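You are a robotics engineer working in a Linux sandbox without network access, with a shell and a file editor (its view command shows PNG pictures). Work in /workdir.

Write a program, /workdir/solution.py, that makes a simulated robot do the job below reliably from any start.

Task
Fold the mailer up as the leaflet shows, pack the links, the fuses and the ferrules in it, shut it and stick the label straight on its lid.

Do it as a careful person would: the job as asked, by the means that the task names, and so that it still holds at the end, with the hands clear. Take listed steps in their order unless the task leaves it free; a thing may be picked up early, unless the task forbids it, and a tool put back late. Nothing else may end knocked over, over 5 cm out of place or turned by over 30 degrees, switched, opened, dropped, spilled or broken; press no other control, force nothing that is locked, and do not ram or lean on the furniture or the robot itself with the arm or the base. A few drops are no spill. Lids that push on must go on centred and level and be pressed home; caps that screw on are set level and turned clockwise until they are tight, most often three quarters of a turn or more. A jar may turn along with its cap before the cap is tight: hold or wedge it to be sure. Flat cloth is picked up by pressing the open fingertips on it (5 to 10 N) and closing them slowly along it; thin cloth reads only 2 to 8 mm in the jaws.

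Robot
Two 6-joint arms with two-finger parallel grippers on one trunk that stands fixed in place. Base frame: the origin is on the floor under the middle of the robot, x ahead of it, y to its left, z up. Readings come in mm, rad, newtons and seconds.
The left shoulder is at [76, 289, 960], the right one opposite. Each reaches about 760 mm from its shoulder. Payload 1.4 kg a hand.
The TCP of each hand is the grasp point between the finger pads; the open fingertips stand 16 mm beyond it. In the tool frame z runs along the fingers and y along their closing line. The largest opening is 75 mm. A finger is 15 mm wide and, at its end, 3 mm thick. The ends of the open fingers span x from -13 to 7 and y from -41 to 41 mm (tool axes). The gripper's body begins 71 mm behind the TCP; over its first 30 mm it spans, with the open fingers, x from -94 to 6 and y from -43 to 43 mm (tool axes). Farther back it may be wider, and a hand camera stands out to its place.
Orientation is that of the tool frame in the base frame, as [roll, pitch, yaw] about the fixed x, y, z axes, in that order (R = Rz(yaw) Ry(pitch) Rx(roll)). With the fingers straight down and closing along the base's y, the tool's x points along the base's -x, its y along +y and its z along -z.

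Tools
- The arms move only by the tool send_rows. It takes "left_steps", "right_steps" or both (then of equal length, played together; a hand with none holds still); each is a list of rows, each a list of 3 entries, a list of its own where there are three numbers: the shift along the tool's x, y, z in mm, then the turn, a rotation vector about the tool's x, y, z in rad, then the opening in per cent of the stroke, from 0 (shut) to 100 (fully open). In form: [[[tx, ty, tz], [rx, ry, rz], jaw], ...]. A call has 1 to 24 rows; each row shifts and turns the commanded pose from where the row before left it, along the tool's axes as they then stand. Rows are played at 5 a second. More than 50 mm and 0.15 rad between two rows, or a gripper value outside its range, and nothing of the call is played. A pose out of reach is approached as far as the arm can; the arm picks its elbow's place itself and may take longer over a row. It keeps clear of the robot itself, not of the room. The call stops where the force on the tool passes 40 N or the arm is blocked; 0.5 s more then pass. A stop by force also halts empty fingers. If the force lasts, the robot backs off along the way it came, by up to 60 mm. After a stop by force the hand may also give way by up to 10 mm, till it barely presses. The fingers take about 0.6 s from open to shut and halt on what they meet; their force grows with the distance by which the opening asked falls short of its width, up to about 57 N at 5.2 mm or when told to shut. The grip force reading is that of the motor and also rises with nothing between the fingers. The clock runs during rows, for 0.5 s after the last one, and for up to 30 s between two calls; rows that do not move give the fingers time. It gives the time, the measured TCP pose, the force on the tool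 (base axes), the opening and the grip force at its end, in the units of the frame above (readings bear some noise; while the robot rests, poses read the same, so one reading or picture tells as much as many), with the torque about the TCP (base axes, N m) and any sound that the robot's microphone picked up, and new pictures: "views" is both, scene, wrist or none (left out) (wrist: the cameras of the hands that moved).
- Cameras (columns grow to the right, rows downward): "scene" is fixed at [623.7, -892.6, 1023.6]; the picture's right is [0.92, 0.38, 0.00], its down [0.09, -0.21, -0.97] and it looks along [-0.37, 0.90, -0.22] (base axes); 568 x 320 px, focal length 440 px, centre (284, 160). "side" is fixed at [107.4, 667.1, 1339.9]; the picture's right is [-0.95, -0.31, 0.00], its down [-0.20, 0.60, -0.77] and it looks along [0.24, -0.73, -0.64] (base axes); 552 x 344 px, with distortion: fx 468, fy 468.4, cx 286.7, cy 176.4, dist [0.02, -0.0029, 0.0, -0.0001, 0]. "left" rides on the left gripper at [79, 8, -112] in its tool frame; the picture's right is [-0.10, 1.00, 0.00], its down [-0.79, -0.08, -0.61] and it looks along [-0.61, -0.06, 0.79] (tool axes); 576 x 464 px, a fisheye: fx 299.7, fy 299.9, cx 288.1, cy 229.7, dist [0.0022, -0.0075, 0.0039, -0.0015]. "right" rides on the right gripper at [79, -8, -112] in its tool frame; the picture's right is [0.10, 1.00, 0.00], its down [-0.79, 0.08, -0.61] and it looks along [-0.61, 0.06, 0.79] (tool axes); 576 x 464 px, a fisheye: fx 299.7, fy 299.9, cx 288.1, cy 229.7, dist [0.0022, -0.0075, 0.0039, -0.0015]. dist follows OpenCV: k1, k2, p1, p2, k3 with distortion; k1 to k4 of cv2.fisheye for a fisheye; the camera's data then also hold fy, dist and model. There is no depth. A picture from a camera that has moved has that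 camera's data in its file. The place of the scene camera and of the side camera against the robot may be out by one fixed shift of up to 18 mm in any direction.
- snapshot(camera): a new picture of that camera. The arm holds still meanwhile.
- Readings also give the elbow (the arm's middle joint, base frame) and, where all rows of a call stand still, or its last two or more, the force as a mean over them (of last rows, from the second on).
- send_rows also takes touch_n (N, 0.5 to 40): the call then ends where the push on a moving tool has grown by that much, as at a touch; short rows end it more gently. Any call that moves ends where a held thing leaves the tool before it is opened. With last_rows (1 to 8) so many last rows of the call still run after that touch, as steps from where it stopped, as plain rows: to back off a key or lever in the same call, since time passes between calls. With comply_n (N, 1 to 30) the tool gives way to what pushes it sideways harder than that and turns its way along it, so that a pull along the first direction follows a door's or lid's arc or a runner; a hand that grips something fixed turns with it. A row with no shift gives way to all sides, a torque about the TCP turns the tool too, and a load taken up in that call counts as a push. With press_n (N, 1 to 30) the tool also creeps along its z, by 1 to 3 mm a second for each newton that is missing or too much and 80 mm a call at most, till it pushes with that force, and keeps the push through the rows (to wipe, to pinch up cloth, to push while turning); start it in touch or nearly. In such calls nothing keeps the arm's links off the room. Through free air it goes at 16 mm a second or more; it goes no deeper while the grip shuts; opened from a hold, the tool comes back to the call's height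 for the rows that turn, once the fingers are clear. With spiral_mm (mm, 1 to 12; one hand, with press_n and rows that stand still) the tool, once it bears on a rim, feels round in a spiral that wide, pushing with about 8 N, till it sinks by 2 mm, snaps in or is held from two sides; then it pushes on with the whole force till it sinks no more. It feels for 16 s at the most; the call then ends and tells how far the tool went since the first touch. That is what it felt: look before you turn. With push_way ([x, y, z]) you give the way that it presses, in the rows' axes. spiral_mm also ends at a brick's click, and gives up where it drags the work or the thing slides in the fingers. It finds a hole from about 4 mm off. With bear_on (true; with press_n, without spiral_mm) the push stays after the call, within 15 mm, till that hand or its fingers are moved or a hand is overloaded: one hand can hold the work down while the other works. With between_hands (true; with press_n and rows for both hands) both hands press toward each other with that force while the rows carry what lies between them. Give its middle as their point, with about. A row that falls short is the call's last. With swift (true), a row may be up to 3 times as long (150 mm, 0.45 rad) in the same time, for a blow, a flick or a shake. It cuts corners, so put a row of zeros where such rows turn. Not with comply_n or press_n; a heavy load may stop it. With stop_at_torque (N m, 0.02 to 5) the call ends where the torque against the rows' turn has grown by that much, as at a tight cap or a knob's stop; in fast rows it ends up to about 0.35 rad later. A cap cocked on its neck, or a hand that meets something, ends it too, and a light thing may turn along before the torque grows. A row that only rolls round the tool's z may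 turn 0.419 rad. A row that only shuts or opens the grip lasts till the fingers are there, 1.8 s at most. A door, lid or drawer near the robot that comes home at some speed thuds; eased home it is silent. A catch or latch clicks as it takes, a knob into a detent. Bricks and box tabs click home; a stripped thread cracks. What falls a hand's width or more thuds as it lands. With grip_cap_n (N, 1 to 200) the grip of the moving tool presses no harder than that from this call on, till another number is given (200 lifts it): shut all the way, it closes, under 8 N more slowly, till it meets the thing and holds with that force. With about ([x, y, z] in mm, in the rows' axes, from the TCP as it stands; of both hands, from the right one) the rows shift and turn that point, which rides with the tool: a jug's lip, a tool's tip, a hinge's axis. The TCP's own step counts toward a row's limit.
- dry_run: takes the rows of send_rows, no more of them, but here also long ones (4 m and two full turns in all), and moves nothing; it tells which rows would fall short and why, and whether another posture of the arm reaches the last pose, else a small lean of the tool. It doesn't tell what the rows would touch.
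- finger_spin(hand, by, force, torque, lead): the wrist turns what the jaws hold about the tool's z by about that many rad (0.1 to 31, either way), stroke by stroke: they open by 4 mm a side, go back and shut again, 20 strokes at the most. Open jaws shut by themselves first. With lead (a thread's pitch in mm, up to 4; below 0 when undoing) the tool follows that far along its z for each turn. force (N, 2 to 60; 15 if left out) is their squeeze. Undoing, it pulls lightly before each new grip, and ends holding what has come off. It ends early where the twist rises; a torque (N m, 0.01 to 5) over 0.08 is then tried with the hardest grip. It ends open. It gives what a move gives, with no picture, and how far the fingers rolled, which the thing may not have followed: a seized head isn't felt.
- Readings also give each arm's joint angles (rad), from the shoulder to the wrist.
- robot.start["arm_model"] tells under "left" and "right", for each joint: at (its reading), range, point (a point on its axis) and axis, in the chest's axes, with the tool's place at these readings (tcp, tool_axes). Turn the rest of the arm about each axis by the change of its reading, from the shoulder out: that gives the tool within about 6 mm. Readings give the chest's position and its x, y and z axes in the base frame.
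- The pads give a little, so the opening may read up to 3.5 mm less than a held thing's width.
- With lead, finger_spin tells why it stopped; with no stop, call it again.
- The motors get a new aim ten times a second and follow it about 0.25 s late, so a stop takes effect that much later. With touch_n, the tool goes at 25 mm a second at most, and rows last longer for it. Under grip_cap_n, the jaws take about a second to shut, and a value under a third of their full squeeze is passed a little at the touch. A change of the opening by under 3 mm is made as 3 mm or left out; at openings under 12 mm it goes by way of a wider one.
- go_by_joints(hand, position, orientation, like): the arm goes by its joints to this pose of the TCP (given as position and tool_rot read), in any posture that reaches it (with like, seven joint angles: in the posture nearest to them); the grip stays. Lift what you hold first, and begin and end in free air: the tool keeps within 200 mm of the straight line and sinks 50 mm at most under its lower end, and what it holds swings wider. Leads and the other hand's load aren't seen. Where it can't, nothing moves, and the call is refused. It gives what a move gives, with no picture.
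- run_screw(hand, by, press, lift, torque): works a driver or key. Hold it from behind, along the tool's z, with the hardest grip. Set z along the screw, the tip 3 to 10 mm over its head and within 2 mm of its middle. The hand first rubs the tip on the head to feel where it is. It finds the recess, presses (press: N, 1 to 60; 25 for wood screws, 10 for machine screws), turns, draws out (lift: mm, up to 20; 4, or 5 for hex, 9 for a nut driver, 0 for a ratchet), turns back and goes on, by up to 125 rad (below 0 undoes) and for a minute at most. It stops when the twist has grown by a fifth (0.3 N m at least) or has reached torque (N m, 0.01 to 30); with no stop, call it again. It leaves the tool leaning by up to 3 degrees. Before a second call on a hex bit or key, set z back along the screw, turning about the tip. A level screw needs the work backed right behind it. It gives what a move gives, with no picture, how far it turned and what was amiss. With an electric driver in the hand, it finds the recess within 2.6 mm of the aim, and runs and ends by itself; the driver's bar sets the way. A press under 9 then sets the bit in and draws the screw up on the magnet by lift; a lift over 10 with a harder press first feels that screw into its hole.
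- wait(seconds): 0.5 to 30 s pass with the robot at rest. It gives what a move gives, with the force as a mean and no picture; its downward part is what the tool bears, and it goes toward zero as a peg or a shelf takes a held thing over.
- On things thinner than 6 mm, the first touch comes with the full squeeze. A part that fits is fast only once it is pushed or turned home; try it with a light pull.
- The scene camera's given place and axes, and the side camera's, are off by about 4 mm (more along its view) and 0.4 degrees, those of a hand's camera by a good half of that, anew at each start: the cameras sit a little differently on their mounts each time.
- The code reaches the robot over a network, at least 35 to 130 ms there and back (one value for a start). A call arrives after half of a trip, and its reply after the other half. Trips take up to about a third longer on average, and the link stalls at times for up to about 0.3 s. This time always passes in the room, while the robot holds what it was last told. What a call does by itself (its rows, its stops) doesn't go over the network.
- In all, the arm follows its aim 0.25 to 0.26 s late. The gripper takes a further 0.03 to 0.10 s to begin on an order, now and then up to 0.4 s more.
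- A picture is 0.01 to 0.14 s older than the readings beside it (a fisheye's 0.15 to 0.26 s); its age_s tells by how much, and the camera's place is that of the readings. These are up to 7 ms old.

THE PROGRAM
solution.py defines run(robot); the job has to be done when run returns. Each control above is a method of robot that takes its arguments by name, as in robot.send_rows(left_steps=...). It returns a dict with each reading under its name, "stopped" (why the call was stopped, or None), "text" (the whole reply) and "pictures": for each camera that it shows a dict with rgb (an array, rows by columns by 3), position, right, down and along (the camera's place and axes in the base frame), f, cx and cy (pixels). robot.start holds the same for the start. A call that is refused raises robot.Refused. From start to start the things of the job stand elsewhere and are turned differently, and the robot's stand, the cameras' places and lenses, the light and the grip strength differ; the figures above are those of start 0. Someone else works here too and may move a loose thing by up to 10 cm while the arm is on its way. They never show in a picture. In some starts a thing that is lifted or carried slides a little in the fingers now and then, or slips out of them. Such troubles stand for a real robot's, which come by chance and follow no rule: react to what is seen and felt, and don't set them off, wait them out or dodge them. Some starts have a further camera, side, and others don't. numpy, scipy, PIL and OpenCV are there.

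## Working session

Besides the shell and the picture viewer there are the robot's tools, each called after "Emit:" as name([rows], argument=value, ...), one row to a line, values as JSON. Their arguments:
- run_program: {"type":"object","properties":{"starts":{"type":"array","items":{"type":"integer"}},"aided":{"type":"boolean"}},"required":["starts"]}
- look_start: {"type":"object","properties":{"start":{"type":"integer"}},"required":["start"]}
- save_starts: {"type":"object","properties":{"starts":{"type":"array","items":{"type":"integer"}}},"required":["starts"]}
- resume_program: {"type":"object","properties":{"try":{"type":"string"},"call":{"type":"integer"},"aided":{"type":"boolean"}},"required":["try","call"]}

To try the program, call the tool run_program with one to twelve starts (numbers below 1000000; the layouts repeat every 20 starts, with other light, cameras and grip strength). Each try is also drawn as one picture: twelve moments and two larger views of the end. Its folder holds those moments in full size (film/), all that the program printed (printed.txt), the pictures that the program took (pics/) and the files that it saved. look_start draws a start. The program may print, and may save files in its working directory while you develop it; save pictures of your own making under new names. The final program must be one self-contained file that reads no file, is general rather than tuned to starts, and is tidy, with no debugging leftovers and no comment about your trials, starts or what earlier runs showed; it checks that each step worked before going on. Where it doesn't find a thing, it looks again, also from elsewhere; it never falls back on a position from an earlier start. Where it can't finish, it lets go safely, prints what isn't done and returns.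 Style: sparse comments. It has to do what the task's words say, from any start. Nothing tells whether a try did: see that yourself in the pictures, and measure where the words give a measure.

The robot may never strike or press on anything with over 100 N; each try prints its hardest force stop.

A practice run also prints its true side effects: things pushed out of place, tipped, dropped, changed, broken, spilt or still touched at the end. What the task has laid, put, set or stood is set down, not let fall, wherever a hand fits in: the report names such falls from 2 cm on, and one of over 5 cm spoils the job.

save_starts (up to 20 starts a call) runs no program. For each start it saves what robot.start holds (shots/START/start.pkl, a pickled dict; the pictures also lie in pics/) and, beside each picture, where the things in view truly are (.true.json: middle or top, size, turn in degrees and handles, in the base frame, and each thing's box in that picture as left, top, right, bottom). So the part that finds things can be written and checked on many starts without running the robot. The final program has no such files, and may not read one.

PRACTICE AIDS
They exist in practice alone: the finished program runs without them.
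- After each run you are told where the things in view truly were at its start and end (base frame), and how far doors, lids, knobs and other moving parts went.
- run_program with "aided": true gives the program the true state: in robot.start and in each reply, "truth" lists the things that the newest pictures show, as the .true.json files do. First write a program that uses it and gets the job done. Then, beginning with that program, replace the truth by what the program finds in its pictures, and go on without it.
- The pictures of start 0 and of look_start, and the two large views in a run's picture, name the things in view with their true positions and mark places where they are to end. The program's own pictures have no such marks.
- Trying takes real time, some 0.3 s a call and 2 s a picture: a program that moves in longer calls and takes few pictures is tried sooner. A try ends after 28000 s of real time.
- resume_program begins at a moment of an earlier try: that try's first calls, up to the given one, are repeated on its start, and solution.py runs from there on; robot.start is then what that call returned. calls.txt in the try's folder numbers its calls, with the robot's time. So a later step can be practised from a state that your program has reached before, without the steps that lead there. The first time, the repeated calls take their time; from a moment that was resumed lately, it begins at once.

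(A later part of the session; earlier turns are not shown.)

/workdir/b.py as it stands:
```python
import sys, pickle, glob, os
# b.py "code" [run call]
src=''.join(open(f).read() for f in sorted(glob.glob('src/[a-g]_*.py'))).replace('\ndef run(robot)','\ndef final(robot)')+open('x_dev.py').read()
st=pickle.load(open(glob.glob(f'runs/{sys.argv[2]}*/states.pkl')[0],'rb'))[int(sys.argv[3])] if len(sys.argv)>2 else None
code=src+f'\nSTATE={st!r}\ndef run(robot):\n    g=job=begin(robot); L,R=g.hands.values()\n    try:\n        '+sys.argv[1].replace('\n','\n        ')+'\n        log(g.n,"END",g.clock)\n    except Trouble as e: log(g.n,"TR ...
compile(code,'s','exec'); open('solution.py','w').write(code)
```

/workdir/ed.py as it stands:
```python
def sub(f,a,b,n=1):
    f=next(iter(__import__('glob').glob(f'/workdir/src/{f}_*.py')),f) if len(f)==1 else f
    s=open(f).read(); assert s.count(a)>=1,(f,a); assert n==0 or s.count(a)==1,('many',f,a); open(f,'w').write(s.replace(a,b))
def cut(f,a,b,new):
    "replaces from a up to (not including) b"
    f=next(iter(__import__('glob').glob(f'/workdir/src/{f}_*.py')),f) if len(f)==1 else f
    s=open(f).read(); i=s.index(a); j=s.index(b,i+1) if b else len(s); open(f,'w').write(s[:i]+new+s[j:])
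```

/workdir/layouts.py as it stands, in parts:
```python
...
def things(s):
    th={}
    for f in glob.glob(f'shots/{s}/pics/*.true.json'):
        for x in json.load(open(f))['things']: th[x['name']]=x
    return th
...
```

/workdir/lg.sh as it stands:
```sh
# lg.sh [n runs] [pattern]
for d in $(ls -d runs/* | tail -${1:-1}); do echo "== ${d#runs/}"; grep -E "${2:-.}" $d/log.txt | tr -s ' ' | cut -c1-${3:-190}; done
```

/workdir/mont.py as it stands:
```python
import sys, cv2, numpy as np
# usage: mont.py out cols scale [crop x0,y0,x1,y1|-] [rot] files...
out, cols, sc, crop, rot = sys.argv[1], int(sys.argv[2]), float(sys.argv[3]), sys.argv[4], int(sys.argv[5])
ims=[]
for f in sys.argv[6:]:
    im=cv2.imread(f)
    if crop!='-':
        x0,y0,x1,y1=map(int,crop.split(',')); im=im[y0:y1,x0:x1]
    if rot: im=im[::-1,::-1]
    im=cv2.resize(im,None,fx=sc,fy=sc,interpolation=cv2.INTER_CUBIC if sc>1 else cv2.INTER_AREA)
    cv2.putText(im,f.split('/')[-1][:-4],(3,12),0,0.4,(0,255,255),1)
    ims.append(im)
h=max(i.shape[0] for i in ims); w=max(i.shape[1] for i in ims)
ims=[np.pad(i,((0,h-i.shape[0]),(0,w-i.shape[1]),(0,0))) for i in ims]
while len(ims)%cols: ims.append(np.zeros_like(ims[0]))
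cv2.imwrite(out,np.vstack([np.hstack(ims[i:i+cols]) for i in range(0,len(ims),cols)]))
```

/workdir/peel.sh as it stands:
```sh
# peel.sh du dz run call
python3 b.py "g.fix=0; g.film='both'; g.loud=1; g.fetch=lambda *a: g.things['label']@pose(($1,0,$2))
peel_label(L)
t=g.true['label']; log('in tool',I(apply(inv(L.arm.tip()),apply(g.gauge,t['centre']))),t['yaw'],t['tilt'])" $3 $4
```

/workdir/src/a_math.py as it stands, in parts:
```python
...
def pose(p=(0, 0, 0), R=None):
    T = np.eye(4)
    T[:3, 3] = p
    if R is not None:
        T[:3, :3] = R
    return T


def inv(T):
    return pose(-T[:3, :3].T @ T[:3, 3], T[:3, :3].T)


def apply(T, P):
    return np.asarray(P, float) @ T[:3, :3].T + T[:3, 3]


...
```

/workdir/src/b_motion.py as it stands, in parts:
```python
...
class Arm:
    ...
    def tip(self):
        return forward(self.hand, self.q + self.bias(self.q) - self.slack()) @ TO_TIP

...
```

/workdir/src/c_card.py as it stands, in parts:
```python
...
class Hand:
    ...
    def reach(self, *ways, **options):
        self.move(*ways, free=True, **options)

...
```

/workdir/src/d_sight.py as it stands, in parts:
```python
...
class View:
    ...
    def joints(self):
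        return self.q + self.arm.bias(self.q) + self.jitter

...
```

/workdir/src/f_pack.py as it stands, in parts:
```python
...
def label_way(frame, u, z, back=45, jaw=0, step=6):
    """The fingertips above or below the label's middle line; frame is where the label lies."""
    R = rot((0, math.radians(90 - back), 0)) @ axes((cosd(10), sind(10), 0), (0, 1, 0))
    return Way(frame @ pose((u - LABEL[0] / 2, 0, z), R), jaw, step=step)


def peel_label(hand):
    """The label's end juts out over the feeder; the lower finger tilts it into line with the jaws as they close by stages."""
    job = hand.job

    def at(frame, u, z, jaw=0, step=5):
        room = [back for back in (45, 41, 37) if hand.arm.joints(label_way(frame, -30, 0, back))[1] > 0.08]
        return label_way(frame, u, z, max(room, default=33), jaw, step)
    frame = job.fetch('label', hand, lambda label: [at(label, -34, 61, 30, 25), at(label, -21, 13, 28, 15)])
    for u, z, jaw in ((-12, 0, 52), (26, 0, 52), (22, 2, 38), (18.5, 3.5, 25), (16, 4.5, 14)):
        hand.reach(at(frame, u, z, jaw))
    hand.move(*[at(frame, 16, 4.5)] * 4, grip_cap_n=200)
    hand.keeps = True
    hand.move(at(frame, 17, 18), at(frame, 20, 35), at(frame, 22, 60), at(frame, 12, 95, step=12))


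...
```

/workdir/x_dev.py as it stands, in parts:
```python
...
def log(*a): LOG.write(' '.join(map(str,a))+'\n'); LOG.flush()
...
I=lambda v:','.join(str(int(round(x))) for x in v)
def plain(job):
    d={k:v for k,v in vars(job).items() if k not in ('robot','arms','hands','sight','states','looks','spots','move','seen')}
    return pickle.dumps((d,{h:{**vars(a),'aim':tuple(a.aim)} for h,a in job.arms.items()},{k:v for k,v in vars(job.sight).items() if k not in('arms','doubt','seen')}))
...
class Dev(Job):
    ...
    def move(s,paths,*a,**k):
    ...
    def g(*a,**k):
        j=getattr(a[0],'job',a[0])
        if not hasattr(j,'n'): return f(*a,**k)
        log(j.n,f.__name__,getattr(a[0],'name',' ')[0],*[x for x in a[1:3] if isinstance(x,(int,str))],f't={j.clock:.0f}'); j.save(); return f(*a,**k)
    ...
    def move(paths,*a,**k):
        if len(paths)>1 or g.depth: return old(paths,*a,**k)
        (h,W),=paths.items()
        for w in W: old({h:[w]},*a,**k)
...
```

Emit:
resume_program(try="119_start73", call=417, aided=true)

```text
start 73: the program ran to its end; ended at 783 s after 0 calls; force stops 0; side effects: none; picture: runs/128_start73/film.png
truly, at the start (base frame, mm): mailer middle [317.0, -21.0, 721.0], turned -69.0 degrees; links middle [535.0, -149.0, 737.0], turned -1.0 degrees; mailer inside top [321.0, -20.0, 723.0], turned -69.0 degrees; fuses middle [533.0, -227.0, 737.0], turned -1.0 degrees; ferrules middle [532.0, -305.0, 737.0], turned -1.0 degrees; label middle [434.0, 360.0, 795.0], turned -89.0 degrees; mailer left outer wall middle [273.0, 89.0, 721.0], turned to -0.0 degrees (shut 90.0, open 0.0); mailer left wall top middle [259.0, 125.0, 721.0], turned to -0.0 degrees (shut 90.0, open 0.0); mailer left front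 ear middle [200.0, 43.0, 721.0], turned to -0.0 degrees (shut 90.0, open 0.0); mailer left inner wall middle [245.0, 161.0, 721.0], turned to -0.0 degrees (shut 90.0, open 0.0); mailer left back ear middle [359.0, 105.0, 721.0], turned to 0.0 degrees (shut 90.0, open 0.0); mailer front wall middle [236.0, -53.0, 721.0], turned to 0.0 degrees (shut 90.0, open 0.0); mailer back wall middle [398.0, 11.0, 721.0], turned to -0.0 degrees (shut 90.0, open 0.0); mailer left lid wing middle [441.0, 133.0, 721.0], turned to 0.0 degrees (shut 90.0, open 0.0); mailer lid middle [478.0, 42.0, 721.0], turned to -0.0 degrees (shut 90.0, open 0.0); mailer right front ear middle [275.0, -148.0, 721.0], turned to -0.0 degrees (shut 90.0, open 0.0)
truly, at the end (base frame, mm): label middle [434.0, 360.0, 795.0], turned -89.0 degrees; label feeder middle [479.0, 361.0, 757.0], turned -89.0 degrees; mailer right wall top middle [392.0, -84.0, 793.0], turned to 84.9 degrees (shut 90.0, open 0.0); mailer right outer wall middle [392.0, -87.0, 757.0], turned to 89.6 degrees (shut 90.0, open 0.0); mailer right inner wall middle [392.0, -80.0, 758.0], turned to 94.5 degrees (shut 90.0, open 0.0); mailer lid middle [391.0, -4.0, 790.0], turned to 91.5 degrees (shut 90.0, open 0.0); spares board middle [525.0, -227.0, 724.0], turned -91.0 degrees; mailer front wall middle [339.0, -4.0, 757.0], turned to 89.3 degrees (shut 90.0, open 0.0); mailer left wall top middle [391.0, 77.0, 792.0], turned to 94.2 degrees (shut 90.0, open 0.0); mailer left outer wall middle [391.0, 80.0, 757.0], turned to 89.6 degrees (shut 90.0, open 0.0); mailer left inner wall middle [391.0, 73.0, 757.0], turned to 85.2 degrees (shut 90.0, open 0.0); mailer left lid wing middle [393.0, 69.0, 764.0], turned to 89.2 degrees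 (shut 90.0, open 0.0); mailer leaflet middle [757.0, 20.0, 853.0], turned -94.0 degrees
truly, parts that move: mailer left outer wall turns from 90 (shut) to 0 (open) degrees: -0 at the start, -0 to 89.6 on the way, 89.6 at the end; mailer left wall top turns from 90 (shut) to 0 (open) degrees: -0 at the start, -0 to 94.2 on the way, 94.2 at the end; mailer left front ear turns from 90 (shut) to 0 (open) degrees: -0 at the start, -0 to -0 on the way, -0 at the end; mailer left inner wall turns from 90 (shut) to 0 (open) degrees: -0 at the start, -0 to 85.2 on the way, 85.2 at the end; mailer left back ear turns from 90 (shut) to 0 (open) degrees: 0 at the start, 0 to 0 on the way, 0 at the end; mailer front wall turns from 90 (shut) to 0 (open) degrees: 0 at the start, 0 to 89.3 on the way, 89.3 at the end; mailer back wall turns from 90 (shut) to 0 (open) degrees: -0 at the start, -0 to -0 on the way, -0 at the end; mailer left lid wing turns from 90 (shut) to 0 (open) degrees: 0 at the start, 0 to 89.2 on the way, 89.2 at the end
```

```bash
cd /workdir && ./lg.sh 1; d=$(ls -d runs/* | tail -1); python3 mont.py v/a.png 4 1 120,60,460,330 0 $d/pics/*_left.png
```

```text
== 128_start73
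417 peel_label l t=783
(*a,**k)
 ~~~~~~^^
 File "solution.py", line 1860, in save
 def save(s): s.states[s.n]=plain(s)
 ~~~~~^^^
 File "solution.py", line 1835, in plain
 return pickle.dumps((d,{h:{**vars(a),'aim':tuple(a.aim)} for h,a in job.arms.items()},{k:v for k,v in vars(job.sight).items() if k not in('arms','doubt','seen')}))
 ~~~~~~~~~~~~^^^^^^^^^^^^^^^^^^^^^^^^^^^^^^^^^^^^^^^^^^^^^^^^^^^^^^^^^^^^^^^^^^^^^^^^^^^^^^^^^^^^^^^^^^^^^^^^^^^^^^^^^^^^^^^^^^^^^^^^^^^^^^^^^^^^^^^^^^^^^^^^
AttributeError: Can't get local object 'run.<locals>.<lambda>'[ WARN:0@0.007] global loadsave.cpp:275 findDecoder imread_('runs/128_start73/pics/*_left.png'): can't open/read file: check file path/integrity
Traceback (most recent call last):
  File "/workdir/mont.py", line 8, in <module>
    x0,y0,x1,y1=map(int,crop.split(',')); im=im[y0:y1,x0:x1]
                                             ~~^^^^^^^^^^^^^
TypeError: 'NoneType' object is not subscriptable
```

View /workdir/v/a.png

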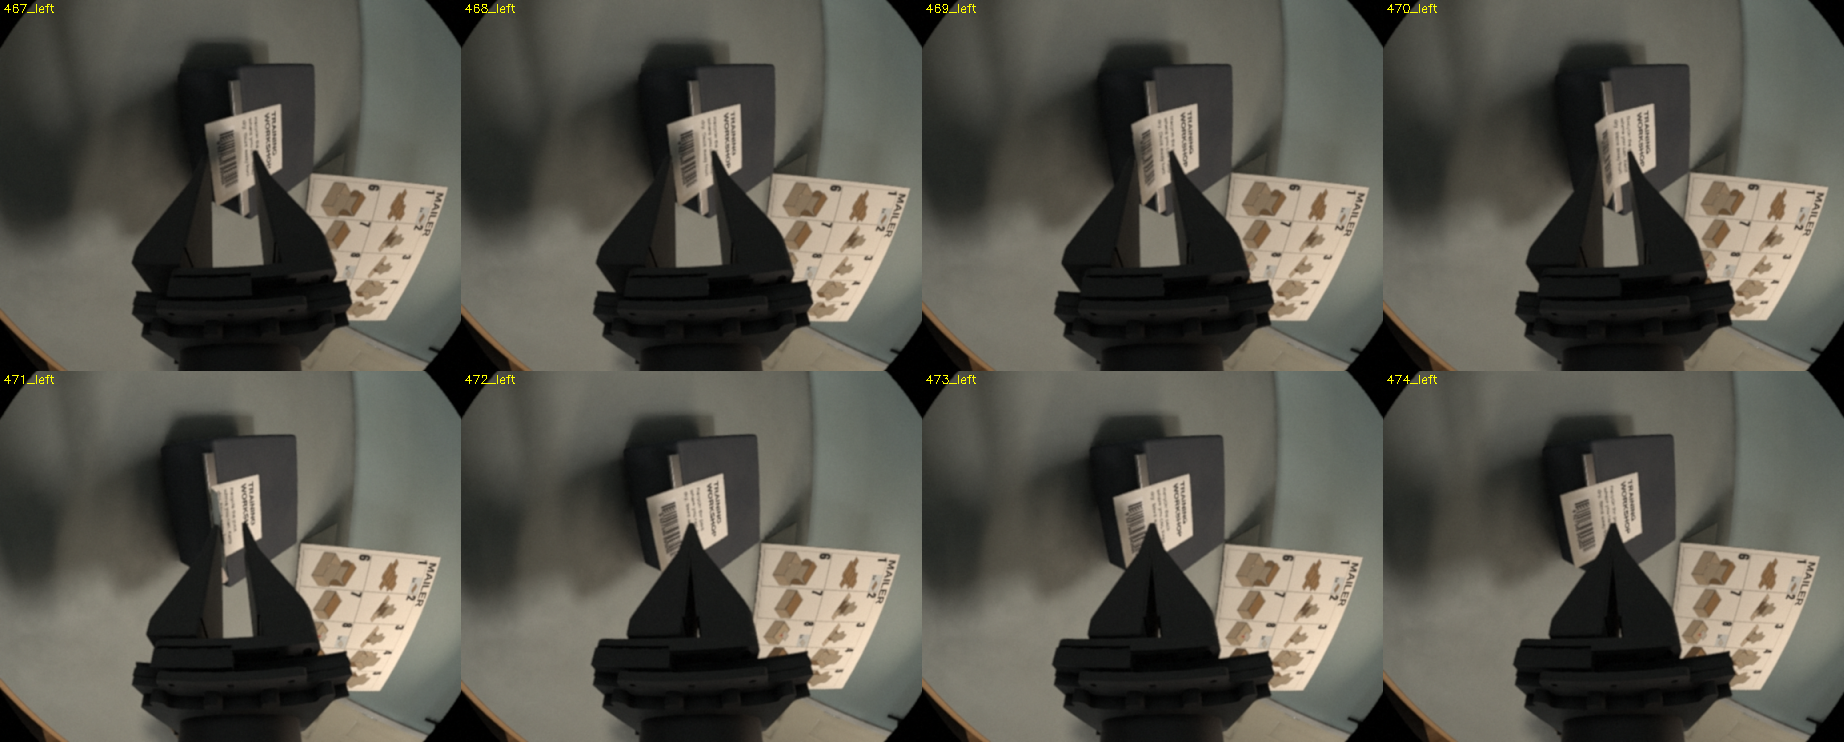

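```bash
cd /workdir && sed -i "s/'spots','move','seen')/'spots','move','seen','fetch')/" x_dev.py && bash peel.sh 0 0 119_start73 417
```

```text
(no output)
```

Emit:
resume_program(try="119_start73", call=417, aided=true)

```text
start 73: the program ran to its end; ended at 796 s after 7 calls; force stops 0; side effects: mb label is still touched; picture: runs/129_start73/film.png
truly, at the start (base frame, mm): mailer middle [317.0, -21.0, 721.0], turned -69.0 degrees; links middle [535.0, -149.0, 737.0], turned -1.0 degrees; mailer inside top [321.0, -20.0, 723.0], turned -69.0 degrees; fuses middle [533.0, -227.0, 737.0], turned -1.0 degrees; ferrules middle [532.0, -305.0, 737.0], turned -1.0 degrees; label middle [434.0, 360.0, 795.0], turned -89.0 degrees; mailer left outer wall middle [273.0, 89.0, 721.0], turned to -0.0 degrees (shut 90.0, open 0.0); mailer left wall top middle [259.0, 125.0, 721.0], turned to -0.0 degrees (shut 90.0, open 0.0); mailer left front ear middle [200.0, 43.0, 721.0], turned to -0.0 degrees (shut 90.0, open 0.0); mailer left inner wall middle [245.0, 161.0, 721.0], turned to -0.0 degrees (shut 90.0, open 0.0); mailer left back ear middle [359.0, 105.0, 721.0], turned to 0.0 degrees (shut 90.0, open 0.0); mailer front wall middle [236.0, -53.0, 721.0], turned to 0.0 degrees (shut 90.0, open 0.0); mailer back wall middle [398.0, 11.0, 721.0], turned to -0.0 degrees (shut 90.0, open 0.0); mailer left lid wing middle [441.0, 133.0, 721.0], turned to 0.0 degrees (shut 90.0, open 0.0); mailer lid middle [478.0, 42.0, 721.0], turned to -0.0 degrees (shut 90.0, open 0.0); mailer right front ear middle [275.0, -148.0, 721.0], turned to -0.0 degrees (shut 90.0, open 0.0)
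truly, at the end (base frame, mm): label middle [428.0, 359.0, 870.0], turned -89.0 degrees; mailer right wall top middle [392.0, -84.0, 793.0], turned to 84.9 degrees (shut 90.0, open 0.0); label feeder middle [479.0, 361.0, 757.0], turned -89.0 degrees; mailer right outer wall middle [392.0, -87.0, 757.0], turned to 89.6 degrees (shut 90.0, open 0.0); mailer right inner wall middle [392.0, -80.0, 758.0], turned to 94.5 degrees (shut 90.0, open 0.0); mailer lid middle [391.0, -4.0, 790.0], turned to 91.5 degrees (shut 90.0, open 0.0); spares board middle [525.0, -227.0, 724.0], turned -91.0 degrees; mailer front wall middle [339.0, -4.0, 757.0], turned to 89.3 degrees (shut 90.0, open 0.0); mailer left wall top middle [391.0, 77.0, 792.0], turned to 94.2 degrees (shut 90.0, open 0.0); mailer left lid wing middle [393.0, 69.0, 764.0], turned to 89.2 degrees (shut 90.0, open 0.0); mailer left inner wall middle [391.0, 73.0, 757.0], turned to 85.2 degrees (shut 90.0, open 0.0); mailer left outer wall middle [391.0, 80.0, 757.0], turned to 89.6 degrees (shut 90.0, open 0.0); mailer leaflet middle [757.0, 20.0, 853.0], turned -94.0 degrees
truly, parts that move: mailer left outer wall turns from 90 (shut) to 0 (open) degrees: -0 at the start, -0 to 89.6 on the way, 89.6 at the end; mailer left wall top turns from 90 (shut) to 0 (open) degrees: -0 at the start, -0 to 94.2 on the way, 94.2 at the end; mailer left front ear turns from 90 (shut) to 0 (open) degrees: -0 at the start, -0 to -0 on the way, -0 at the end; mailer left inner wall turns from 90 (shut) to 0 (open) degrees: -0 at the start, -0 to 85.2 on the way, 85.2 at the end; mailer left back ear turns from 90 (shut) to 0 (open) degrees: 0 at the start, 0 to 0 on the way, 0 at the end; mailer front wall turns from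 90 (shut) to 0 (open) degrees: 0 at the start, 0 to 89.3 on the way, 89.3 at the end; mailer back wall turns from 90 (shut) to 0 (open) degrees: -0 at the start, -0 to -0 on the way, -0 at the end; mailer left lid wing turns from 90 (shut) to 0 (open) degrees: 0 at the start, 0 to 89.2 on the way, 89.2 at the end
```

```bash
cd /workdir && ./lg.sh 1; d=$(ls -d runs/* | tail -1); python3 mont.py v/a.png 4 1 120,60,460,330 0 $d/pics/*_left.png
```

```text
== 129_start73
417 peel_label l t=783
 418 peel_label l e4,0,4 F1,0,-2 w52 
 419 peel_label l e-1,0,-1 F-2,-1,2 w52 
 420 peel_label l e-1,0,1 F2,1,-2 w39 
 421 peel_label l e-1,0,0 F1,0,-2 w25 
 422 peel_label l e-2,1,0 F0,1,-1 w14 
 423 peel_label l e3,0,8 F0,0,1 w0 label@49,363,83,-89,1
 424 peel_label l e3,1,1 F0,1,-3 w0 label@37,363,149,-89,48
in tool -9,-3,26 -89.0 48
424 END 795.5
```

View /workdir/v/a.png

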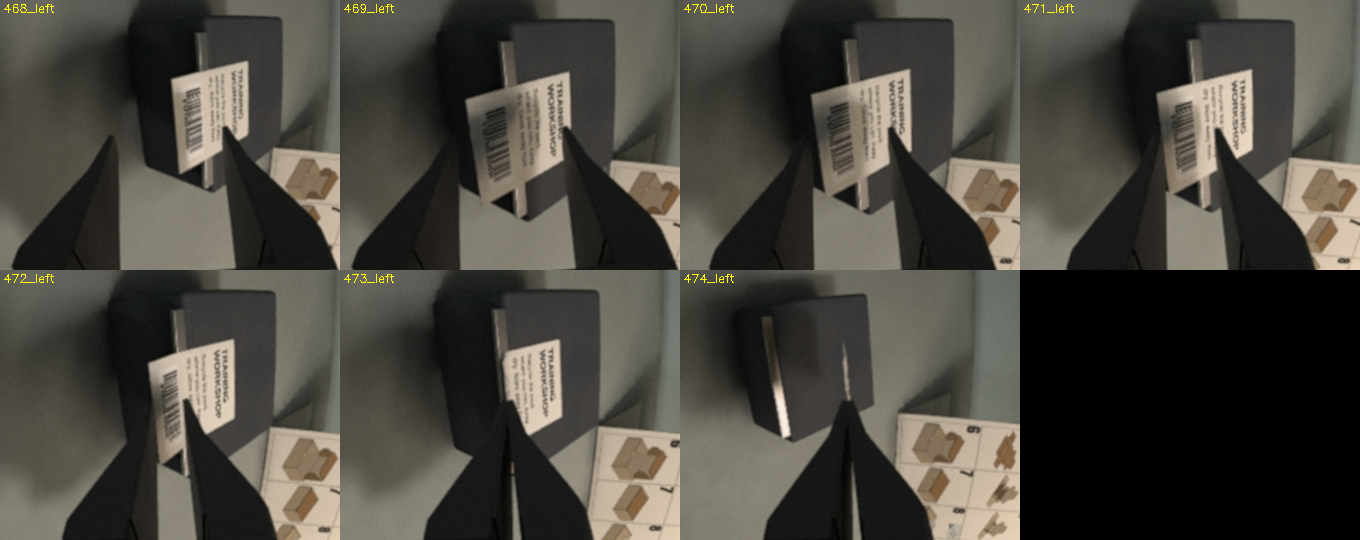

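```bash
cd /workdir && cat > peel2.sh <<'E'
# peel2.sh offsets run call
python3 b.py "g.fix=0; g.film='both'; hand=L; base=g.things['label']
def at(frame, u, z, jaw=0, step=5):
    room = [back for back in (45, 41, 37) if hand.arm.joints(label_way(frame, -30, 0, back))[1] > 0.08]
    return label_way(frame, u, z, max(room, default=33), jaw, step)
def tell():
    t=g.true['label']; return 'tip '+I(apply(inv(base),hand.arm.tip()[:3,3])[[0,2]]+(37.5,0))+' label '+I(np.r_[apply(inv(base),apply(g.gauge,t['centre'])),t['yaw'],t['tilt'] or 0])+f' w{hand.arm.width:.1f} F'+I(hand.arm.force)
for du,dz in $1:
    frame=base@pose((du,0,dz))
    for u, z, jaw in ((-12, 0, 52), (26, 0, 52), (22, 2, 38), (18.5, 3.5, 25), (16, 4.5, 14)): hand.reach(at(frame, u, z, jaw))
    a=tell()
    hand.move(*[at(frame, 16, 4.5)] * 4, grip_cap_n=200)
    log(g.n,(du,dz),a,'->',tell())
    hand.move(at(frame, 16, 4.5, 20), at(frame, 22, 2, 52)); hand.reach(at(frame,-12,0,52))
    log('      ',tell())" $2 $3
E
bash peel2.sh "((0,0),(-3,-4),(3,-5),(-4,3),(3,3),(-6,-6),(6,-3),(-5,7),(6,6),(0,9))" 119_start73 417
```

```text
(no output)
```

Emit:
resume_program(try="119_start73", call=417, aided=true)

```text
start 73: the program ran to its end; ended at 906 s after 80 calls; force stops 0; side effects: none; picture: runs/130_start73/film.png
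truly, at the start (base frame, mm): mailer middle [317.0, -21.0, 721.0], turned -69.0 degrees; links middle [535.0, -149.0, 737.0], turned -1.0 degrees; mailer inside top [321.0, -20.0, 723.0], turned -69.0 degrees; fuses middle [533.0, -227.0, 737.0], turned -1.0 degrees; ferrules middle [532.0, -305.0, 737.0], turned -1.0 degrees; label middle [434.0, 360.0, 795.0], turned -89.0 degrees; mailer left outer wall middle [273.0, 89.0, 721.0], turned to -0.0 degrees (shut 90.0, open 0.0); mailer left wall top middle [259.0, 125.0, 721.0], turned to -0.0 degrees (shut 90.0, open 0.0); mailer left front ear middle [200.0, 43.0, 721.0], turned to -0.0 degrees (shut 90.0, open 0.0); mailer left inner wall middle [245.0, 161.0, 721.0], turned to -0.0 degrees (shut 90.0, open 0.0); mailer left back ear middle [359.0, 105.0, 721.0], turned to 0.0 degrees (shut 90.0, open 0.0); mailer front wall middle [236.0, -53.0, 721.0], turned to 0.0 degrees (shut 90.0, open 0.0); mailer back wall middle [398.0, 11.0, 721.0], turned to -0.0 degrees (shut 90.0, open 0.0); mailer left lid wing middle [441.0, 133.0, 721.0], turned to 0.0 degrees (shut 90.0, open 0.0); mailer lid middle [478.0, 42.0, 721.0], turned to -0.0 degrees (shut 90.0, open 0.0); mailer right front ear middle [275.0, -148.0, 721.0], turned to -0.0 degrees (shut 90.0, open 0.0)
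truly, at the end (base frame, mm): label middle [432.0, 356.0, 795.0], turned -88.0 degrees; label feeder middle [478.0, 361.0, 757.0], turned -88.0 degrees; mailer right wall top middle [392.0, -84.0, 793.0], turned to 84.9 degrees (shut 90.0, open 0.0); mailer right outer wall middle [392.0, -87.0, 757.0], turned to 89.6 degrees (shut 90.0, open 0.0); mailer right inner wall middle [392.0, -80.0, 758.0], turned to 94.5 degrees (shut 90.0, open 0.0); mailer lid middle [391.0, -4.0, 790.0], turned to 91.5 degrees (shut 90.0, open 0.0); spares board middle [525.0, -227.0, 724.0], turned -91.0 degrees; mailer front wall middle [339.0, -4.0, 757.0], turned to 89.3 degrees (shut 90.0, open 0.0); mailer left wall top middle [391.0, 77.0, 792.0], turned to 94.2 degrees (shut 90.0, open 0.0); mailer left outer wall middle [391.0, 80.0, 757.0], turned to 89.6 degrees (shut 90.0, open 0.0); mailer left inner wall middle [391.0, 73.0, 757.0], turned to 85.2 degrees (shut 90.0, open 0.0); mailer left lid wing middle [393.0, 69.0, 764.0], turned to 89.2 degrees (shut 90.0, open 0.0); mailer leaflet middle [757.0, 20.0, 853.0], turned -94.0 degrees
truly, parts that move: mailer left outer wall turns from 90 (shut) to 0 (open) degrees: -0 at the start, -0 to 89.6 on the way, 89.6 at the end; mailer left wall top turns from 90 (shut) to 0 (open) degrees: -0 at the start, -0 to 94.2 on the way, 94.2 at the end; mailer left front ear turns from 90 (shut) to 0 (open) degrees: -0 at the start, -0 to -0 on the way, -0 at the end; mailer left inner wall turns from 90 (shut) to 0 (open) degrees: -0 at the start, -0 to 85.2 on the way, 85.2 at the end; mailer left back ear turns from 90 (shut) to 0 (open) degrees: 0 at the start, 0 to 0 on the way, 0 at the end; mailer front wall turns from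 90 (shut) to 0 (open) degrees: 0 at the start, 0 to 89.3 on the way, 89.3 at the end; mailer back wall turns from 90 (shut) to 0 (open) degrees: -0 at the start, -0 to -0 on the way, -0 at the end; mailer left lid wing turns from 90 (shut) to 0 (open) degrees: 0 at the start, 0 to 89.2 on the way, 89.2 at the end
```

```bash
cd /workdir && ./lg.sh 1
```

```text
== 130_start73
423 (0, 0) tip 14,3 label 1,-2,2,-89,0 w14.5 F1,1,-1 -> tip 18,11 label 4,-2,9,-89,2 w0.3 F0,0,0
 tip -12,0 label 1,-3,0,-88,0 w52.1 F1,0,-1
431 (-3, -4) tip 12,0 label 1,-3,0,-88,0 w14.2 F2,0,-2 -> tip 15,11 label 4,-3,8,-88,0 w0.3 F-4,-3,5
 tip -14,-3 label 1,-3,0,-88,0 w51.8 F1,0,0
439 (3, -5) tip 16,-3 label 1,-3,0,-88,0 w13.9 F2,0,-2 -> tip 20,8 label 5,-3,9,-88,0 w0.3 F-2,-2,3
 tip -8,-4 label 2,-3,0,-88,0 w52.1 F2,1,-2
447 (-4, 3) tip 13,8 label 2,-3,3,-88,0 w14.2 F1,1,-2 -> tip 15,13 label 5,-3,9,-88,0 w0.0 F2,1,-1
 tip -17,1 label 2,-3,1,-88,2 w52.1 F2,1,-2
455 (3, 3) tip 17,7 label 2,-3,5,-88,7 w13.9 F0,-1,-1 -> tip 20,12 label 5,-3,11,-87,4 w0.3 F2,0,-1
 tip -8,5 label 2,-3,1,-87,2 w52.1 F1,1,-2
463 (-6, -6) tip 10,-1 label 2,-3,1,-87,2 w14.2 F1,1,-2 -> tip 8,-2 label 5,-14,0,-103,0 w0.0 F1,0,-1
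 tip -19,-6 label 5,-14,0,-103,0 w51.8 F2,1,-1
471 (6, -3) tip 20,1 label 5,-14,2,-103,2 w13.9 F2,1,-2 -> tip 27,11 label 12,-13,12,-97,8 w0.3 F-1,-1,2
 tip -5,-1 label -32,-6,-4,-90,14 w52.1 F2,0,-1
479 (-5, 7) tip 12,13 label 0,-6,0,-89,0 w14.2 F1,0,-2 -> tip 9,12 label 0,-6,0,-89,0 w0.0 F1,0,1
 tip -18,6 label 0,-6,0,-89,0 w51.8 F2,0,-2
487 (6, 6) tip 20,10 label 1,-6,8,-89,13 w13.9 F2,1,-1 -> tip 22,11 label 4,-6,11,-88,11 w0.3 F1,0,0
 tip -5,7 label 1,-6,1,-88,1 w52.1 F2,0,-2
495 (0, 9) tip 17,14 label 2,-6,7,-88,12 w14.2 F1,0,-2 -> tip 17,16 label 3,-6,12,-88,13 w0.3 F2,0,-2
 tip -12,10 label -1,-6,0,-88,0 w52.1 F2,0,-1
497 END 905.9
```

```bash
cd /workdir && python3 - <<'E'
from ed import *
sub('f','((-12, 0, 52), (26, 0, 52), (22, 2, 38), (18.5, 3.5, 25), (16, 4.5, 14))','((-12, 0, 52), (27, 0, 52), (24, 2.5, 38), (21, 4.5, 25), (19, 6, 14))')
sub('f','at(frame, 16, 4.5)] * 4','at(frame, 19, 6)] * 4')
sub('f','at(frame, 17, 18), at(frame, 20, 35)','at(frame, 19, 18), at(frame, 21, 35)')
E
grep -n "" runs/119_start66/log.txt | sed -n 66,96p | cut -c1-200; sed -n 318,332p runs/119_start66/calls.txt; cat runs/119_start66/printed.txt | tail -5; grep -h crack runs/*/log.txt | wc -l
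```

```text
66:  ! 271 stopped in row 7 (right hand): the held thing left the tool; the commanded pose is now the measured one
67:## Trying again: stopped in row 7 (right hand): the held thing left the tool; the commanded pose is now the measured one
68:271 withdraw l t=538
69:274 withdraw r t=542
70: 283 look | e6,1,0
71:284 lies_inside r links t=553
72: 287 look | e5,2,0
73:288 pack r links t=557
74:  291 spot links 7,3,0,0 
75:  293 spot links 6,3,0,1 
76: 299 look links@-6,0,94,-1,0 | e5,2,0
77:304 lies_inside r links t=585
78: 307 look links@4,0,10,0,0 | e6,2,0
79:308 lies_inside r fuses t=586
80: 311 look | e6,2,0
81:312 pack r fuses t=588
82:  315 spot fuses 6,1,0,1 
83:  317 spot fuses 6,2,0,1 
84: 323 look fuses@-3,0,94,-2,1 | e6,2,0
85:  ! 327 heard: crack
86:328 lies_inside r fuses t=615
87: 331 look fuses@6,1,26,1,0 | e6,2,0
88:332 lies_inside r ferrules t=616
89: 335 look | e7,2,0
90:336 pack r ferrules t=617
91:  339 spot ferrules 7,1,0,1 
92:  341 spot ferrules 6,3,0,0 
93: 347 look ferrules@0,-2,94,0,1 | e6,2,0
94:352 lies_inside r ferrules t=645
95: 355 look ferrules@6,1,42,1,0 | e6,2,0
96:358 grip_front_wall r t=651
318 597.7 s send_rows
319 600.4 s send_rows
320 605.8 s send_rows
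321 606.8 s send_rows
322 607.0 s snapshot
323 607.3 s snapshot
324 607.6 s snapshot
325 609.6 s send_rows
326 611.1 s send_rows
327 613.1 s send_rows
328 614.9 s send_rows
329 615.8 s send_rows
330 615.9 s snapshot
331 616.1 s snapshot
332 616.3 s snapshot
1
```

```bash
cd /workdir && python3 b.py "g.fix=0; g.loud=1; g.film='both'
tk=g.take
def take(r): log('   grip',r['right_grasp_force'],r['right_gripper_width'],r['right_force']); return tk(r)
Dev.take=lambda s,r: take(r)
g.wait(0.5)
for jaw in (15,30,45,60): R.move(R.aim.but(jaw=jaw))
log(g.true['fuses'])" 119_start66 326
```

```text
(no output)
```

Emit:
resume_program(try="119_start66", call=326, aided=true)

```text
start 66: the program ran to its end; ended at 616 s after 5 calls; force stops 0; side effects: mb box lid is still touched; picture: runs/131_start66/film.png
truly, at the start (base frame, mm): mailer middle [301.0, 89.0, 721.0], turned -88.0 degrees; links middle [503.0, -129.0, 737.0], turned -11.0 degrees; mailer inside top [305.0, 89.0, 723.0], turned -88.0 degrees; fuses middle [489.0, -206.0, 737.0], turned -11.0 degrees; ferrules middle [475.0, -282.0, 737.0], turned -11.0 degrees; label middle [403.0, 416.0, 795.0], turned -91.0 degrees; mailer back wall middle [388.0, 92.0, 721.0], turned to -0.0 degrees (shut 90.0, open 0.0); mailer left back ear middle [383.0, 194.0, 721.0], turned to 0.0 degrees (shut 90.0, open 0.0); mailer left outer wall middle [297.0, 208.0, 721.0], turned to -0.0 degrees (shut 90.0, open 0.0); mailer lid middle [473.0, 94.0, 721.0], turned to -0.0 degrees (shut 90.0, open 0.0); mailer left lid wing middle [469.0, 192.0, 721.0], turned to 0.0 degrees (shut 90.0, open 0.0); mailer left wall top middle [296.0, 247.0, 721.0], turned to -0.0 degrees (shut 90.0, open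 0.0); mailer right back ear middle [389.0, -11.0, 721.0], turned to 0.0 degrees (shut 90.0, open 0.0); mailer front wall middle [214.0, 87.0, 721.0], turned to 0.0 degrees (shut 90.0, open 0.0); mailer left front ear middle [212.0, 189.0, 721.0], turned to -0.0 degrees (shut 90.0, open 0.0); mailer left inner wall middle [295.0, 285.0, 721.0], turned to -0.0 degrees (shut 90.0, open 0.0)
truly, at the end (base frame, mm): mailer middle [379.0, 67.0, 721.0], turned -90.0 degrees; links middle [383.0, 68.0, 731.0], turned 1.0 degrees; mailer inside top [383.0, 67.0, 723.0], turned -90.0 degrees; fuses middle [385.0, 67.0, 747.0], turned 0.0 degrees; ferrules middle [475.0, -282.0, 737.0], turned -11.0 degrees; label middle [403.0, 416.0, 795.0], turned -91.0 degrees; mailer back wall middle [431.0, 67.0, 757.0], turned to 89.4 degrees (shut 90.0, open 0.0); mailer front wall middle [328.0, 67.0, 757.0], turned to 90.2 degrees (shut 90.0, open 0.0); mailer left inner wall middle [379.0, 144.0, 758.0], turned to 87.9 degrees (shut 90.0, open 0.0); mailer right inner wall middle [379.0, -9.0, 757.0], turned to 84.9 degrees (shut 90.0, open 0.0); mailer left outer wall middle [379.0, 151.0, 757.0], turned to 89.6 degrees (shut 90.0, open 0.0); mailer left back ear middle [408.0, 147.0, 756.0], turned to 89.5 degrees (shut 90.0, open 0.0); mailer right outer wall middle [379.0, -16.0, 757.0], turned to 89.6 degrees (shut 90.0, open 0.0); mailer left front ear middle [351.0, 147.0, 755.0], turned to 89.5 degrees (shut 90.0, open 0.0); mailer right back ear middle [408.0, -13.0, 756.0], turned to 89.5 degrees (shut 90.0, open 0.0); mailer right front ear middle [350.0, -13.0, 755.0], turned to 89.5 degrees (shut 90.0, open 0.0)
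truly, parts that move: mailer back wall turns from 90 (shut) to 0 (open) degrees: -0 at the start, -3.3 to 154 on the way, 89.4 at the end; mailer left back ear turns from 90 (shut) to 0 (open) degrees: 0 at the start, -48.9 to 168.7 on the way, 89.5 at the end; mailer left outer wall turns from 90 (shut) to 0 (open) degrees: -0 at the start, -0 to 90.4 on the way, 89.6 at the end; mailer lid turns from 90 (shut) to 0 (open) degrees: -0 at the start, -11 to 7.3 on the way, -0.2 at the end; mailer left lid wing turns from 90 (shut) to 0 (open) degrees: 0 at the start, 0 to 0.2 on the way, 0.2 at the end; mailer left wall top turns from 90 (shut) to 0 (open) degrees: -0 at the start, -0.8 to 91.5 on the way, 91.5 at the end; mailer right back ear turns from 90 (shut) to 0 (open) degrees: 0 at the start, -48.8 to 162.2 on the way, 89.5 at the end; mailer front wall turns from 90 (shut) to 0 (open) degrees: 0 at the start, 0 to 153.8 on the way, 90.2 at the end
```

```bash
cd /workdir && ./lg.sh 1 . 400; d=$(ls -d runs/* | tail -1); ls $d/pics; python3 mont.py v/a.png 2 1 - 0 $(ls $d/pics/*_right.png | sed -n '1p;$p')
```

```text
== 131_start66
 grip 13.3 45.2 [-1.3, -0.2, 3.5]
 grip 13.6 45.2 [-1.0, -0.5, 1.2]
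 328 run r e1,0,1 F-1,0,1 w45 fuses@6,0,26,0,1
 grip 13.3 45.2 [-0.9, 0.2, 3.2]
 329 run r e1,0,1 F-1,0,3 w45 
 grip 12.5 45.2 [-1.5, -0.1, 2.1]
 330 run r e1,0,1 F-2,0,2 w45 
 grip 0.0 60.0 [-0.2, 0.3, 1.6]
 331 run r e2,-1,1 F0,0,2 w60 
{'name': 'fuses', 'centre': [385.0, 67.0, 747.0], 'size': [76.0, 46.0, 16.0], 'yaw': 0.0, 'tilt': 0, 'foot_top_z': [739.0, 755.0]}
331 END 615.9
372_right.json
372_right.png
372_scene.json
372_scene.png
373_right.json
373_right.png
373_scene.json
373_scene.png
374_right.json
374_right.png
374_scene.json
374_scene.png
375_right.json
375_right.png
375_scene.json
375_scene.png
```

View /workdir/v/a.png

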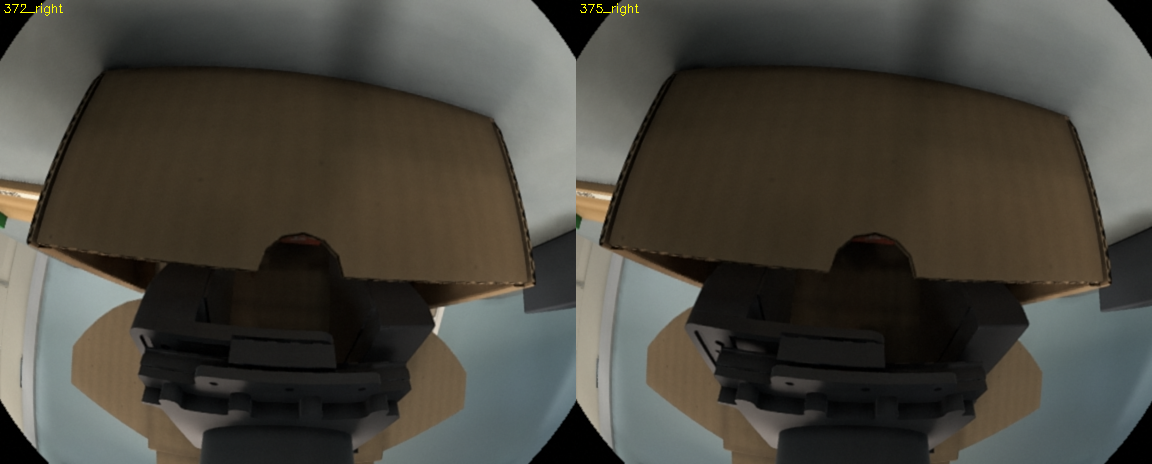

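```bash
cd /workdir && python3 b.py "g.fix=0; g.loud=1
R.move(*[R.aim.but(jaw=60)] * 3)
log(g.heard)" 119_start66 326
```

```text
(no output)
```

Emit:
resume_program(try="119_start66", call=326, aided=true)

```text
start 66: the program ran to its end; ended at 613 s after 1 calls; force stops 0; side effects: mb box lid is still touched; picture: runs/132_start66/film.png
truly, at the start (base frame, mm): mailer middle [301.0, 89.0, 721.0], turned -88.0 degrees; links middle [503.0, -129.0, 737.0], turned -11.0 degrees; mailer inside top [305.0, 89.0, 723.0], turned -88.0 degrees; fuses middle [489.0, -206.0, 737.0], turned -11.0 degrees; ferrules middle [475.0, -282.0, 737.0], turned -11.0 degrees; label middle [403.0, 416.0, 795.0], turned -91.0 degrees; mailer back wall middle [388.0, 92.0, 721.0], turned to -0.0 degrees (shut 90.0, open 0.0); mailer left back ear middle [383.0, 194.0, 721.0], turned to 0.0 degrees (shut 90.0, open 0.0); mailer left outer wall middle [297.0, 208.0, 721.0], turned to -0.0 degrees (shut 90.0, open 0.0); mailer lid middle [473.0, 94.0, 721.0], turned to -0.0 degrees (shut 90.0, open 0.0); mailer left lid wing middle [469.0, 192.0, 721.0], turned to 0.0 degrees (shut 90.0, open 0.0); mailer left wall top middle [296.0, 247.0, 721.0], turned to -0.0 degrees (shut 90.0, open 0.0); mailer right back ear middle [389.0, -11.0, 721.0], turned to 0.0 degrees (shut 90.0, open 0.0); mailer front wall middle [214.0, 87.0, 721.0], turned to 0.0 degrees (shut 90.0, open 0.0); mailer left front ear middle [212.0, 189.0, 721.0], turned to -0.0 degrees (shut 90.0, open 0.0); mailer left inner wall middle [295.0, 285.0, 721.0], turned to -0.0 degrees (shut 90.0, open 0.0)
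truly, at the end (base frame, mm): mailer middle [379.0, 67.0, 721.0], turned -90.0 degrees; links middle [383.0, 68.0, 731.0], turned 0.0 degrees; mailer inside top [383.0, 67.0, 723.0], turned -90.0 degrees; fuses middle [385.0, 67.0, 747.0], turned 0.0 degrees; ferrules middle [475.0, -282.0, 737.0], turned -11.0 degrees; label middle [403.0, 416.0, 795.0], turned -91.0 degrees; mailer back wall middle [431.0, 67.0, 757.0], turned to 89.4 degrees (shut 90.0, open 0.0); mailer front wall middle [328.0, 67.0, 757.0], turned to 90.2 degrees (shut 90.0, open 0.0); mailer left inner wall middle [379.0, 144.0, 758.0], turned to 87.9 degrees (shut 90.0, open 0.0); mailer right inner wall middle [379.0, -9.0, 757.0], turned to 84.9 degrees (shut 90.0, open 0.0); mailer left outer wall middle [379.0, 151.0, 757.0], turned to 89.6 degrees (shut 90.0, open 0.0); mailer right outer wall middle [379.0, -16.0, 757.0], turned to 89.6 degrees (shut 90.0, open 0.0); mailer left front ear middle [351.0, 147.0, 755.0], turned to 89.5 degrees (shut 90.0, open 0.0); mailer right front ear middle [350.0, -13.0, 755.0], turned to 89.5 degrees (shut 90.0, open 0.0); mailer left wall top middle [379.0, 147.0, 792.0], turned to 91.5 degrees (shut 90.0, open 0.0); mailer right wall top middle [379.0, -13.0, 792.0], turned to 94.5 degrees (shut 90.0, open 0.0)
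truly, parts that move: mailer back wall turns from 90 (shut) to 0 (open) degrees: -0 at the start, -0 to 89.4 on the way, 89.4 at the end; mailer left back ear turns from 90 (shut) to 0 (open) degrees: 0 at the start, 0 to 0 on the way, 0 at the end; mailer left outer wall turns from 90 (shut) to 0 (open) degrees: -0 at the start, -0 to 89.6 on the way, 89.6 at the end; mailer lid turns from 90 (shut) to 0 (open) degrees: -0 at the start, -0 to -0 on the way, -0 at the end; mailer left lid wing turns from 90 (shut) to 0 (open) degrees: 0 at the start, 0 to 0 on the way, 0 at the end; mailer left wall top turns from 90 (shut) to 0 (open) degrees: -0 at the start, -0 to 91.5 on the way, 91.5 at the end; mailer right back ear turns from 90 (shut) to 0 (open) degrees: 0 at the start, 0 to 0 on the way, 0 at the end; mailer front wall turns from 90 (shut) to 0 (open) degrees: 0 at the start, 0 to 90.2 on the way, 90.2 at the end
```

```bash
cd /workdir && ./lg.sh 1 . 400; grep -n "def pack" -A34 runs/119_start66/solution.py | tail -16
```

```text
== 132_start66
 327 run r e2,-1,1 F-2,0,1 w60 
heard: click
327 END 613.1
1732-        right.reach(rest(right))
1733-        grip_front_wall(right)
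1734-        slide(right, spot)
1735-        free_front_wall(right)
1736-
1737-
1738-def put_in(job, name):
1739-    right = job.hands[RIGHT]
1740-    if lies_inside(right, name):
1741-        return
1742-    if right.place(Way(job.things[name], 0))[1] < WING_ROOM - 15 or not lies_at(job, on_table(385, np.clip(job.box[1, 3], 0, 130)), 25):
1743-        right.reach(round_wing(right)[0])
1744-        bring(job, packing_spot(job, name))
1745-    pack(right, name, HALF_CARD + CARTON[2] * list(COLOURS).index(name))
1746-    if not lies_inside(right, name):
1747-        raise Trouble(f'the {name} are not in the box')
```

```bash
cd /workdir && python3 b.py "g.fix=0; A=R.aim; g.heard=''
for mode in ('jump','ramp'):
    F=[]
    for k in range(60):
        if mode=='jump': R.arm.aim=A.but(jaw=60)
        R.move(*[A.but(jaw=60)] * 3)
        R.move(A.but(jaw=52))
        if mode=='jump': R.arm.aim=A
        R.move(*[A]*6, grip_cap_n=10); F.append(R.arm.width)
        if 'crack' in g.heard: break
    log(mode,k,g.heard,np.array(F))
    if 'crack' in g.heard: break" 119_start66 326
```

```text
(no output)
```

Emit:
resume_program(try="119_start66", call=326, aided=false)

```text
start 66: the program ran to its end; ended at 1252 s after 360 calls; force stops 0; side effects: mb links is still touched; mb fuses is still touched; picture: runs/133_start66/film.png
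truly, at the start (base frame, mm): mailer middle [301.0, 89.0, 721.0], turned -88.0 degrees; links middle [503.0, -129.0, 737.0], turned -11.0 degrees; mailer inside top [305.0, 89.0, 723.0], turned -88.0 degrees; fuses middle [489.0, -206.0, 737.0], turned -11.0 degrees; ferrules middle [475.0, -282.0, 737.0], turned -11.0 degrees; label middle [403.0, 416.0, 795.0], turned -91.0 degrees; mailer back wall middle [388.0, 92.0, 721.0], turned to -0.0 degrees (shut 90.0, open 0.0); mailer left back ear middle [383.0, 194.0, 721.0], turned to 0.0 degrees (shut 90.0, open 0.0); mailer left outer wall middle [297.0, 208.0, 721.0], turned to -0.0 degrees (shut 90.0, open 0.0); mailer lid middle [473.0, 94.0, 721.0], turned to -0.0 degrees (shut 90.0, open 0.0); mailer left lid wing middle [469.0, 192.0, 721.0], turned to 0.0 degrees (shut 90.0, open 0.0); mailer left wall top middle [296.0, 247.0, 721.0], turned to -0.0 degrees (shut 90.0, open 0.0); mailer right back ear middle [389.0, -11.0, 721.0], turned to 0.0 degrees (shut 90.0, open 0.0); mailer front wall middle [214.0, 87.0, 721.0], turned to 0.0 degrees (shut 90.0, open 0.0); mailer left front ear middle [212.0, 189.0, 721.0], turned to -0.0 degrees (shut 90.0, open 0.0); mailer left inner wall middle [295.0, 285.0, 721.0], turned to -0.0 degrees (shut 90.0, open 0.0)
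truly, at the end (base frame, mm): mailer middle [380.0, 67.0, 721.0], turned -90.0 degrees; links middle [384.0, 63.0, 731.0], turned 1.0 degrees; mailer inside top [384.0, 67.0, 723.0], turned -90.0 degrees; fuses middle [386.0, 63.0, 747.0], turned 1.0 degrees; ferrules middle [475.0, -282.0, 737.0], turned -11.0 degrees; label middle [403.0, 416.0, 795.0], turned -91.0 degrees; mailer back wall middle [431.0, 67.0, 757.0], turned to 89.6 degrees (shut 90.0, open 0.0); mailer front wall middle [328.0, 67.0, 757.0], turned to 90.1 degrees (shut 90.0, open 0.0); mailer right inner wall middle [380.0, -10.0, 757.0], turned to 85.1 degrees (shut 90.0, open 0.0); mailer right outer wall middle [380.0, -17.0, 757.0], turned to 89.6 degrees (shut 90.0, open 0.0); mailer left inner wall middle [380.0, 143.0, 758.0], turned to 88.1 degrees (shut 90.0, open 0.0); mailer right front ear middle [351.0, -13.0, 755.0], turned to 89.5 degrees (shut 90.0, open 0.0); mailer left outer wall middle [380.0, 150.0, 757.0], turned to 89.6 degrees (shut 90.0, open 0.0); mailer right wall top middle [380.0, -13.0, 792.0], turned to 94.3 degrees (shut 90.0, open 0.0); mailer left front ear middle [351.0, 147.0, 755.0], turned to 89.5 degrees (shut 90.0, open 0.0); mailer left wall top middle [380.0, 147.0, 792.0], turned to 91.3 degrees (shut 90.0, open 0.0)
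truly, parts that move: mailer back wall turns from 90 (shut) to 0 (open) degrees: -0 at the start, -0 to 89.6 on the way, 89.6 at the end; mailer left back ear turns from 90 (shut) to 0 (open) degrees: 0 at the start, 0 to 0 on the way, 0 at the end; mailer left outer wall turns from 90 (shut) to 0 (open) degrees: -0 at the start, -0 to 89.6 on the way, 89.6 at the end; mailer lid turns from 90 (shut) to 0 (open) degrees: -0 at the start, -0 to -0 on the way, -0 at the end; mailer left lid wing turns from 90 (shut) to 0 (open) degrees: 0 at the start, 0 to 0 on the way, 0 at the end; mailer left wall top turns from 90 (shut) to 0 (open) degrees: -0 at the start, -0 to 91.5 on the way, 91.3 at the end; mailer right back ear turns from 90 (shut) to 0 (open) degrees: 0 at the start, 0 to 0 on the way, 0 at the end; mailer front wall turns from 90 (shut) to 0 (open) degrees: 0 at the start, 0 to 90.2 on the way, 90.1 at the end
```

```bash
cd /workdir && ./lg.sh 1 . 400
```

```text
== 133_start66
jump 59 [45.2 45.6 45.6 45.6 45.6 45.2 45.6 45.2 45.6 45.2 45.6 45.6 45.2 45.6 45.6 45.2 45.6 45.2 45.6 45.2 45.2 45.6 45.6 45.2 45.2 45.6 45.6 45.2 45.6 45.2 45.2 45.2 45.6
 45.6 45.2 45.6 45.6 45.2 45.6 45.6 45.2 45.2 45.6 45.6 45.2 45.2 45.2 45.6 45.6 45.2 45.2 45.2 45.6 45.2 45.2 45.6 45.6 45.2 45.6 45.2]
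ramp 59 [44.8 44.8 45.2 45.2 44.8 45.2 45.2 44.8 44.8 44.8 45.2 44.8 45.2 44.8 44.8 44.8 44.8 45.2 44.8 44.8 44.8 44.8 44.8 44.8 44.8 44.8 44.8 45.2 44.8 44.8 44.8 45.2 44.8
 45.2 45.2 44.8 44.8 44.8 44.8 44.8 44.8 44.8 45.2 44.8 44.8 44.8 44.8 44.8 44.8 44.8 45.2 44.8 44.8 44.8 44.8 44.8 44.8 44.8 44.8 44.8]
686 END 1251.5
```

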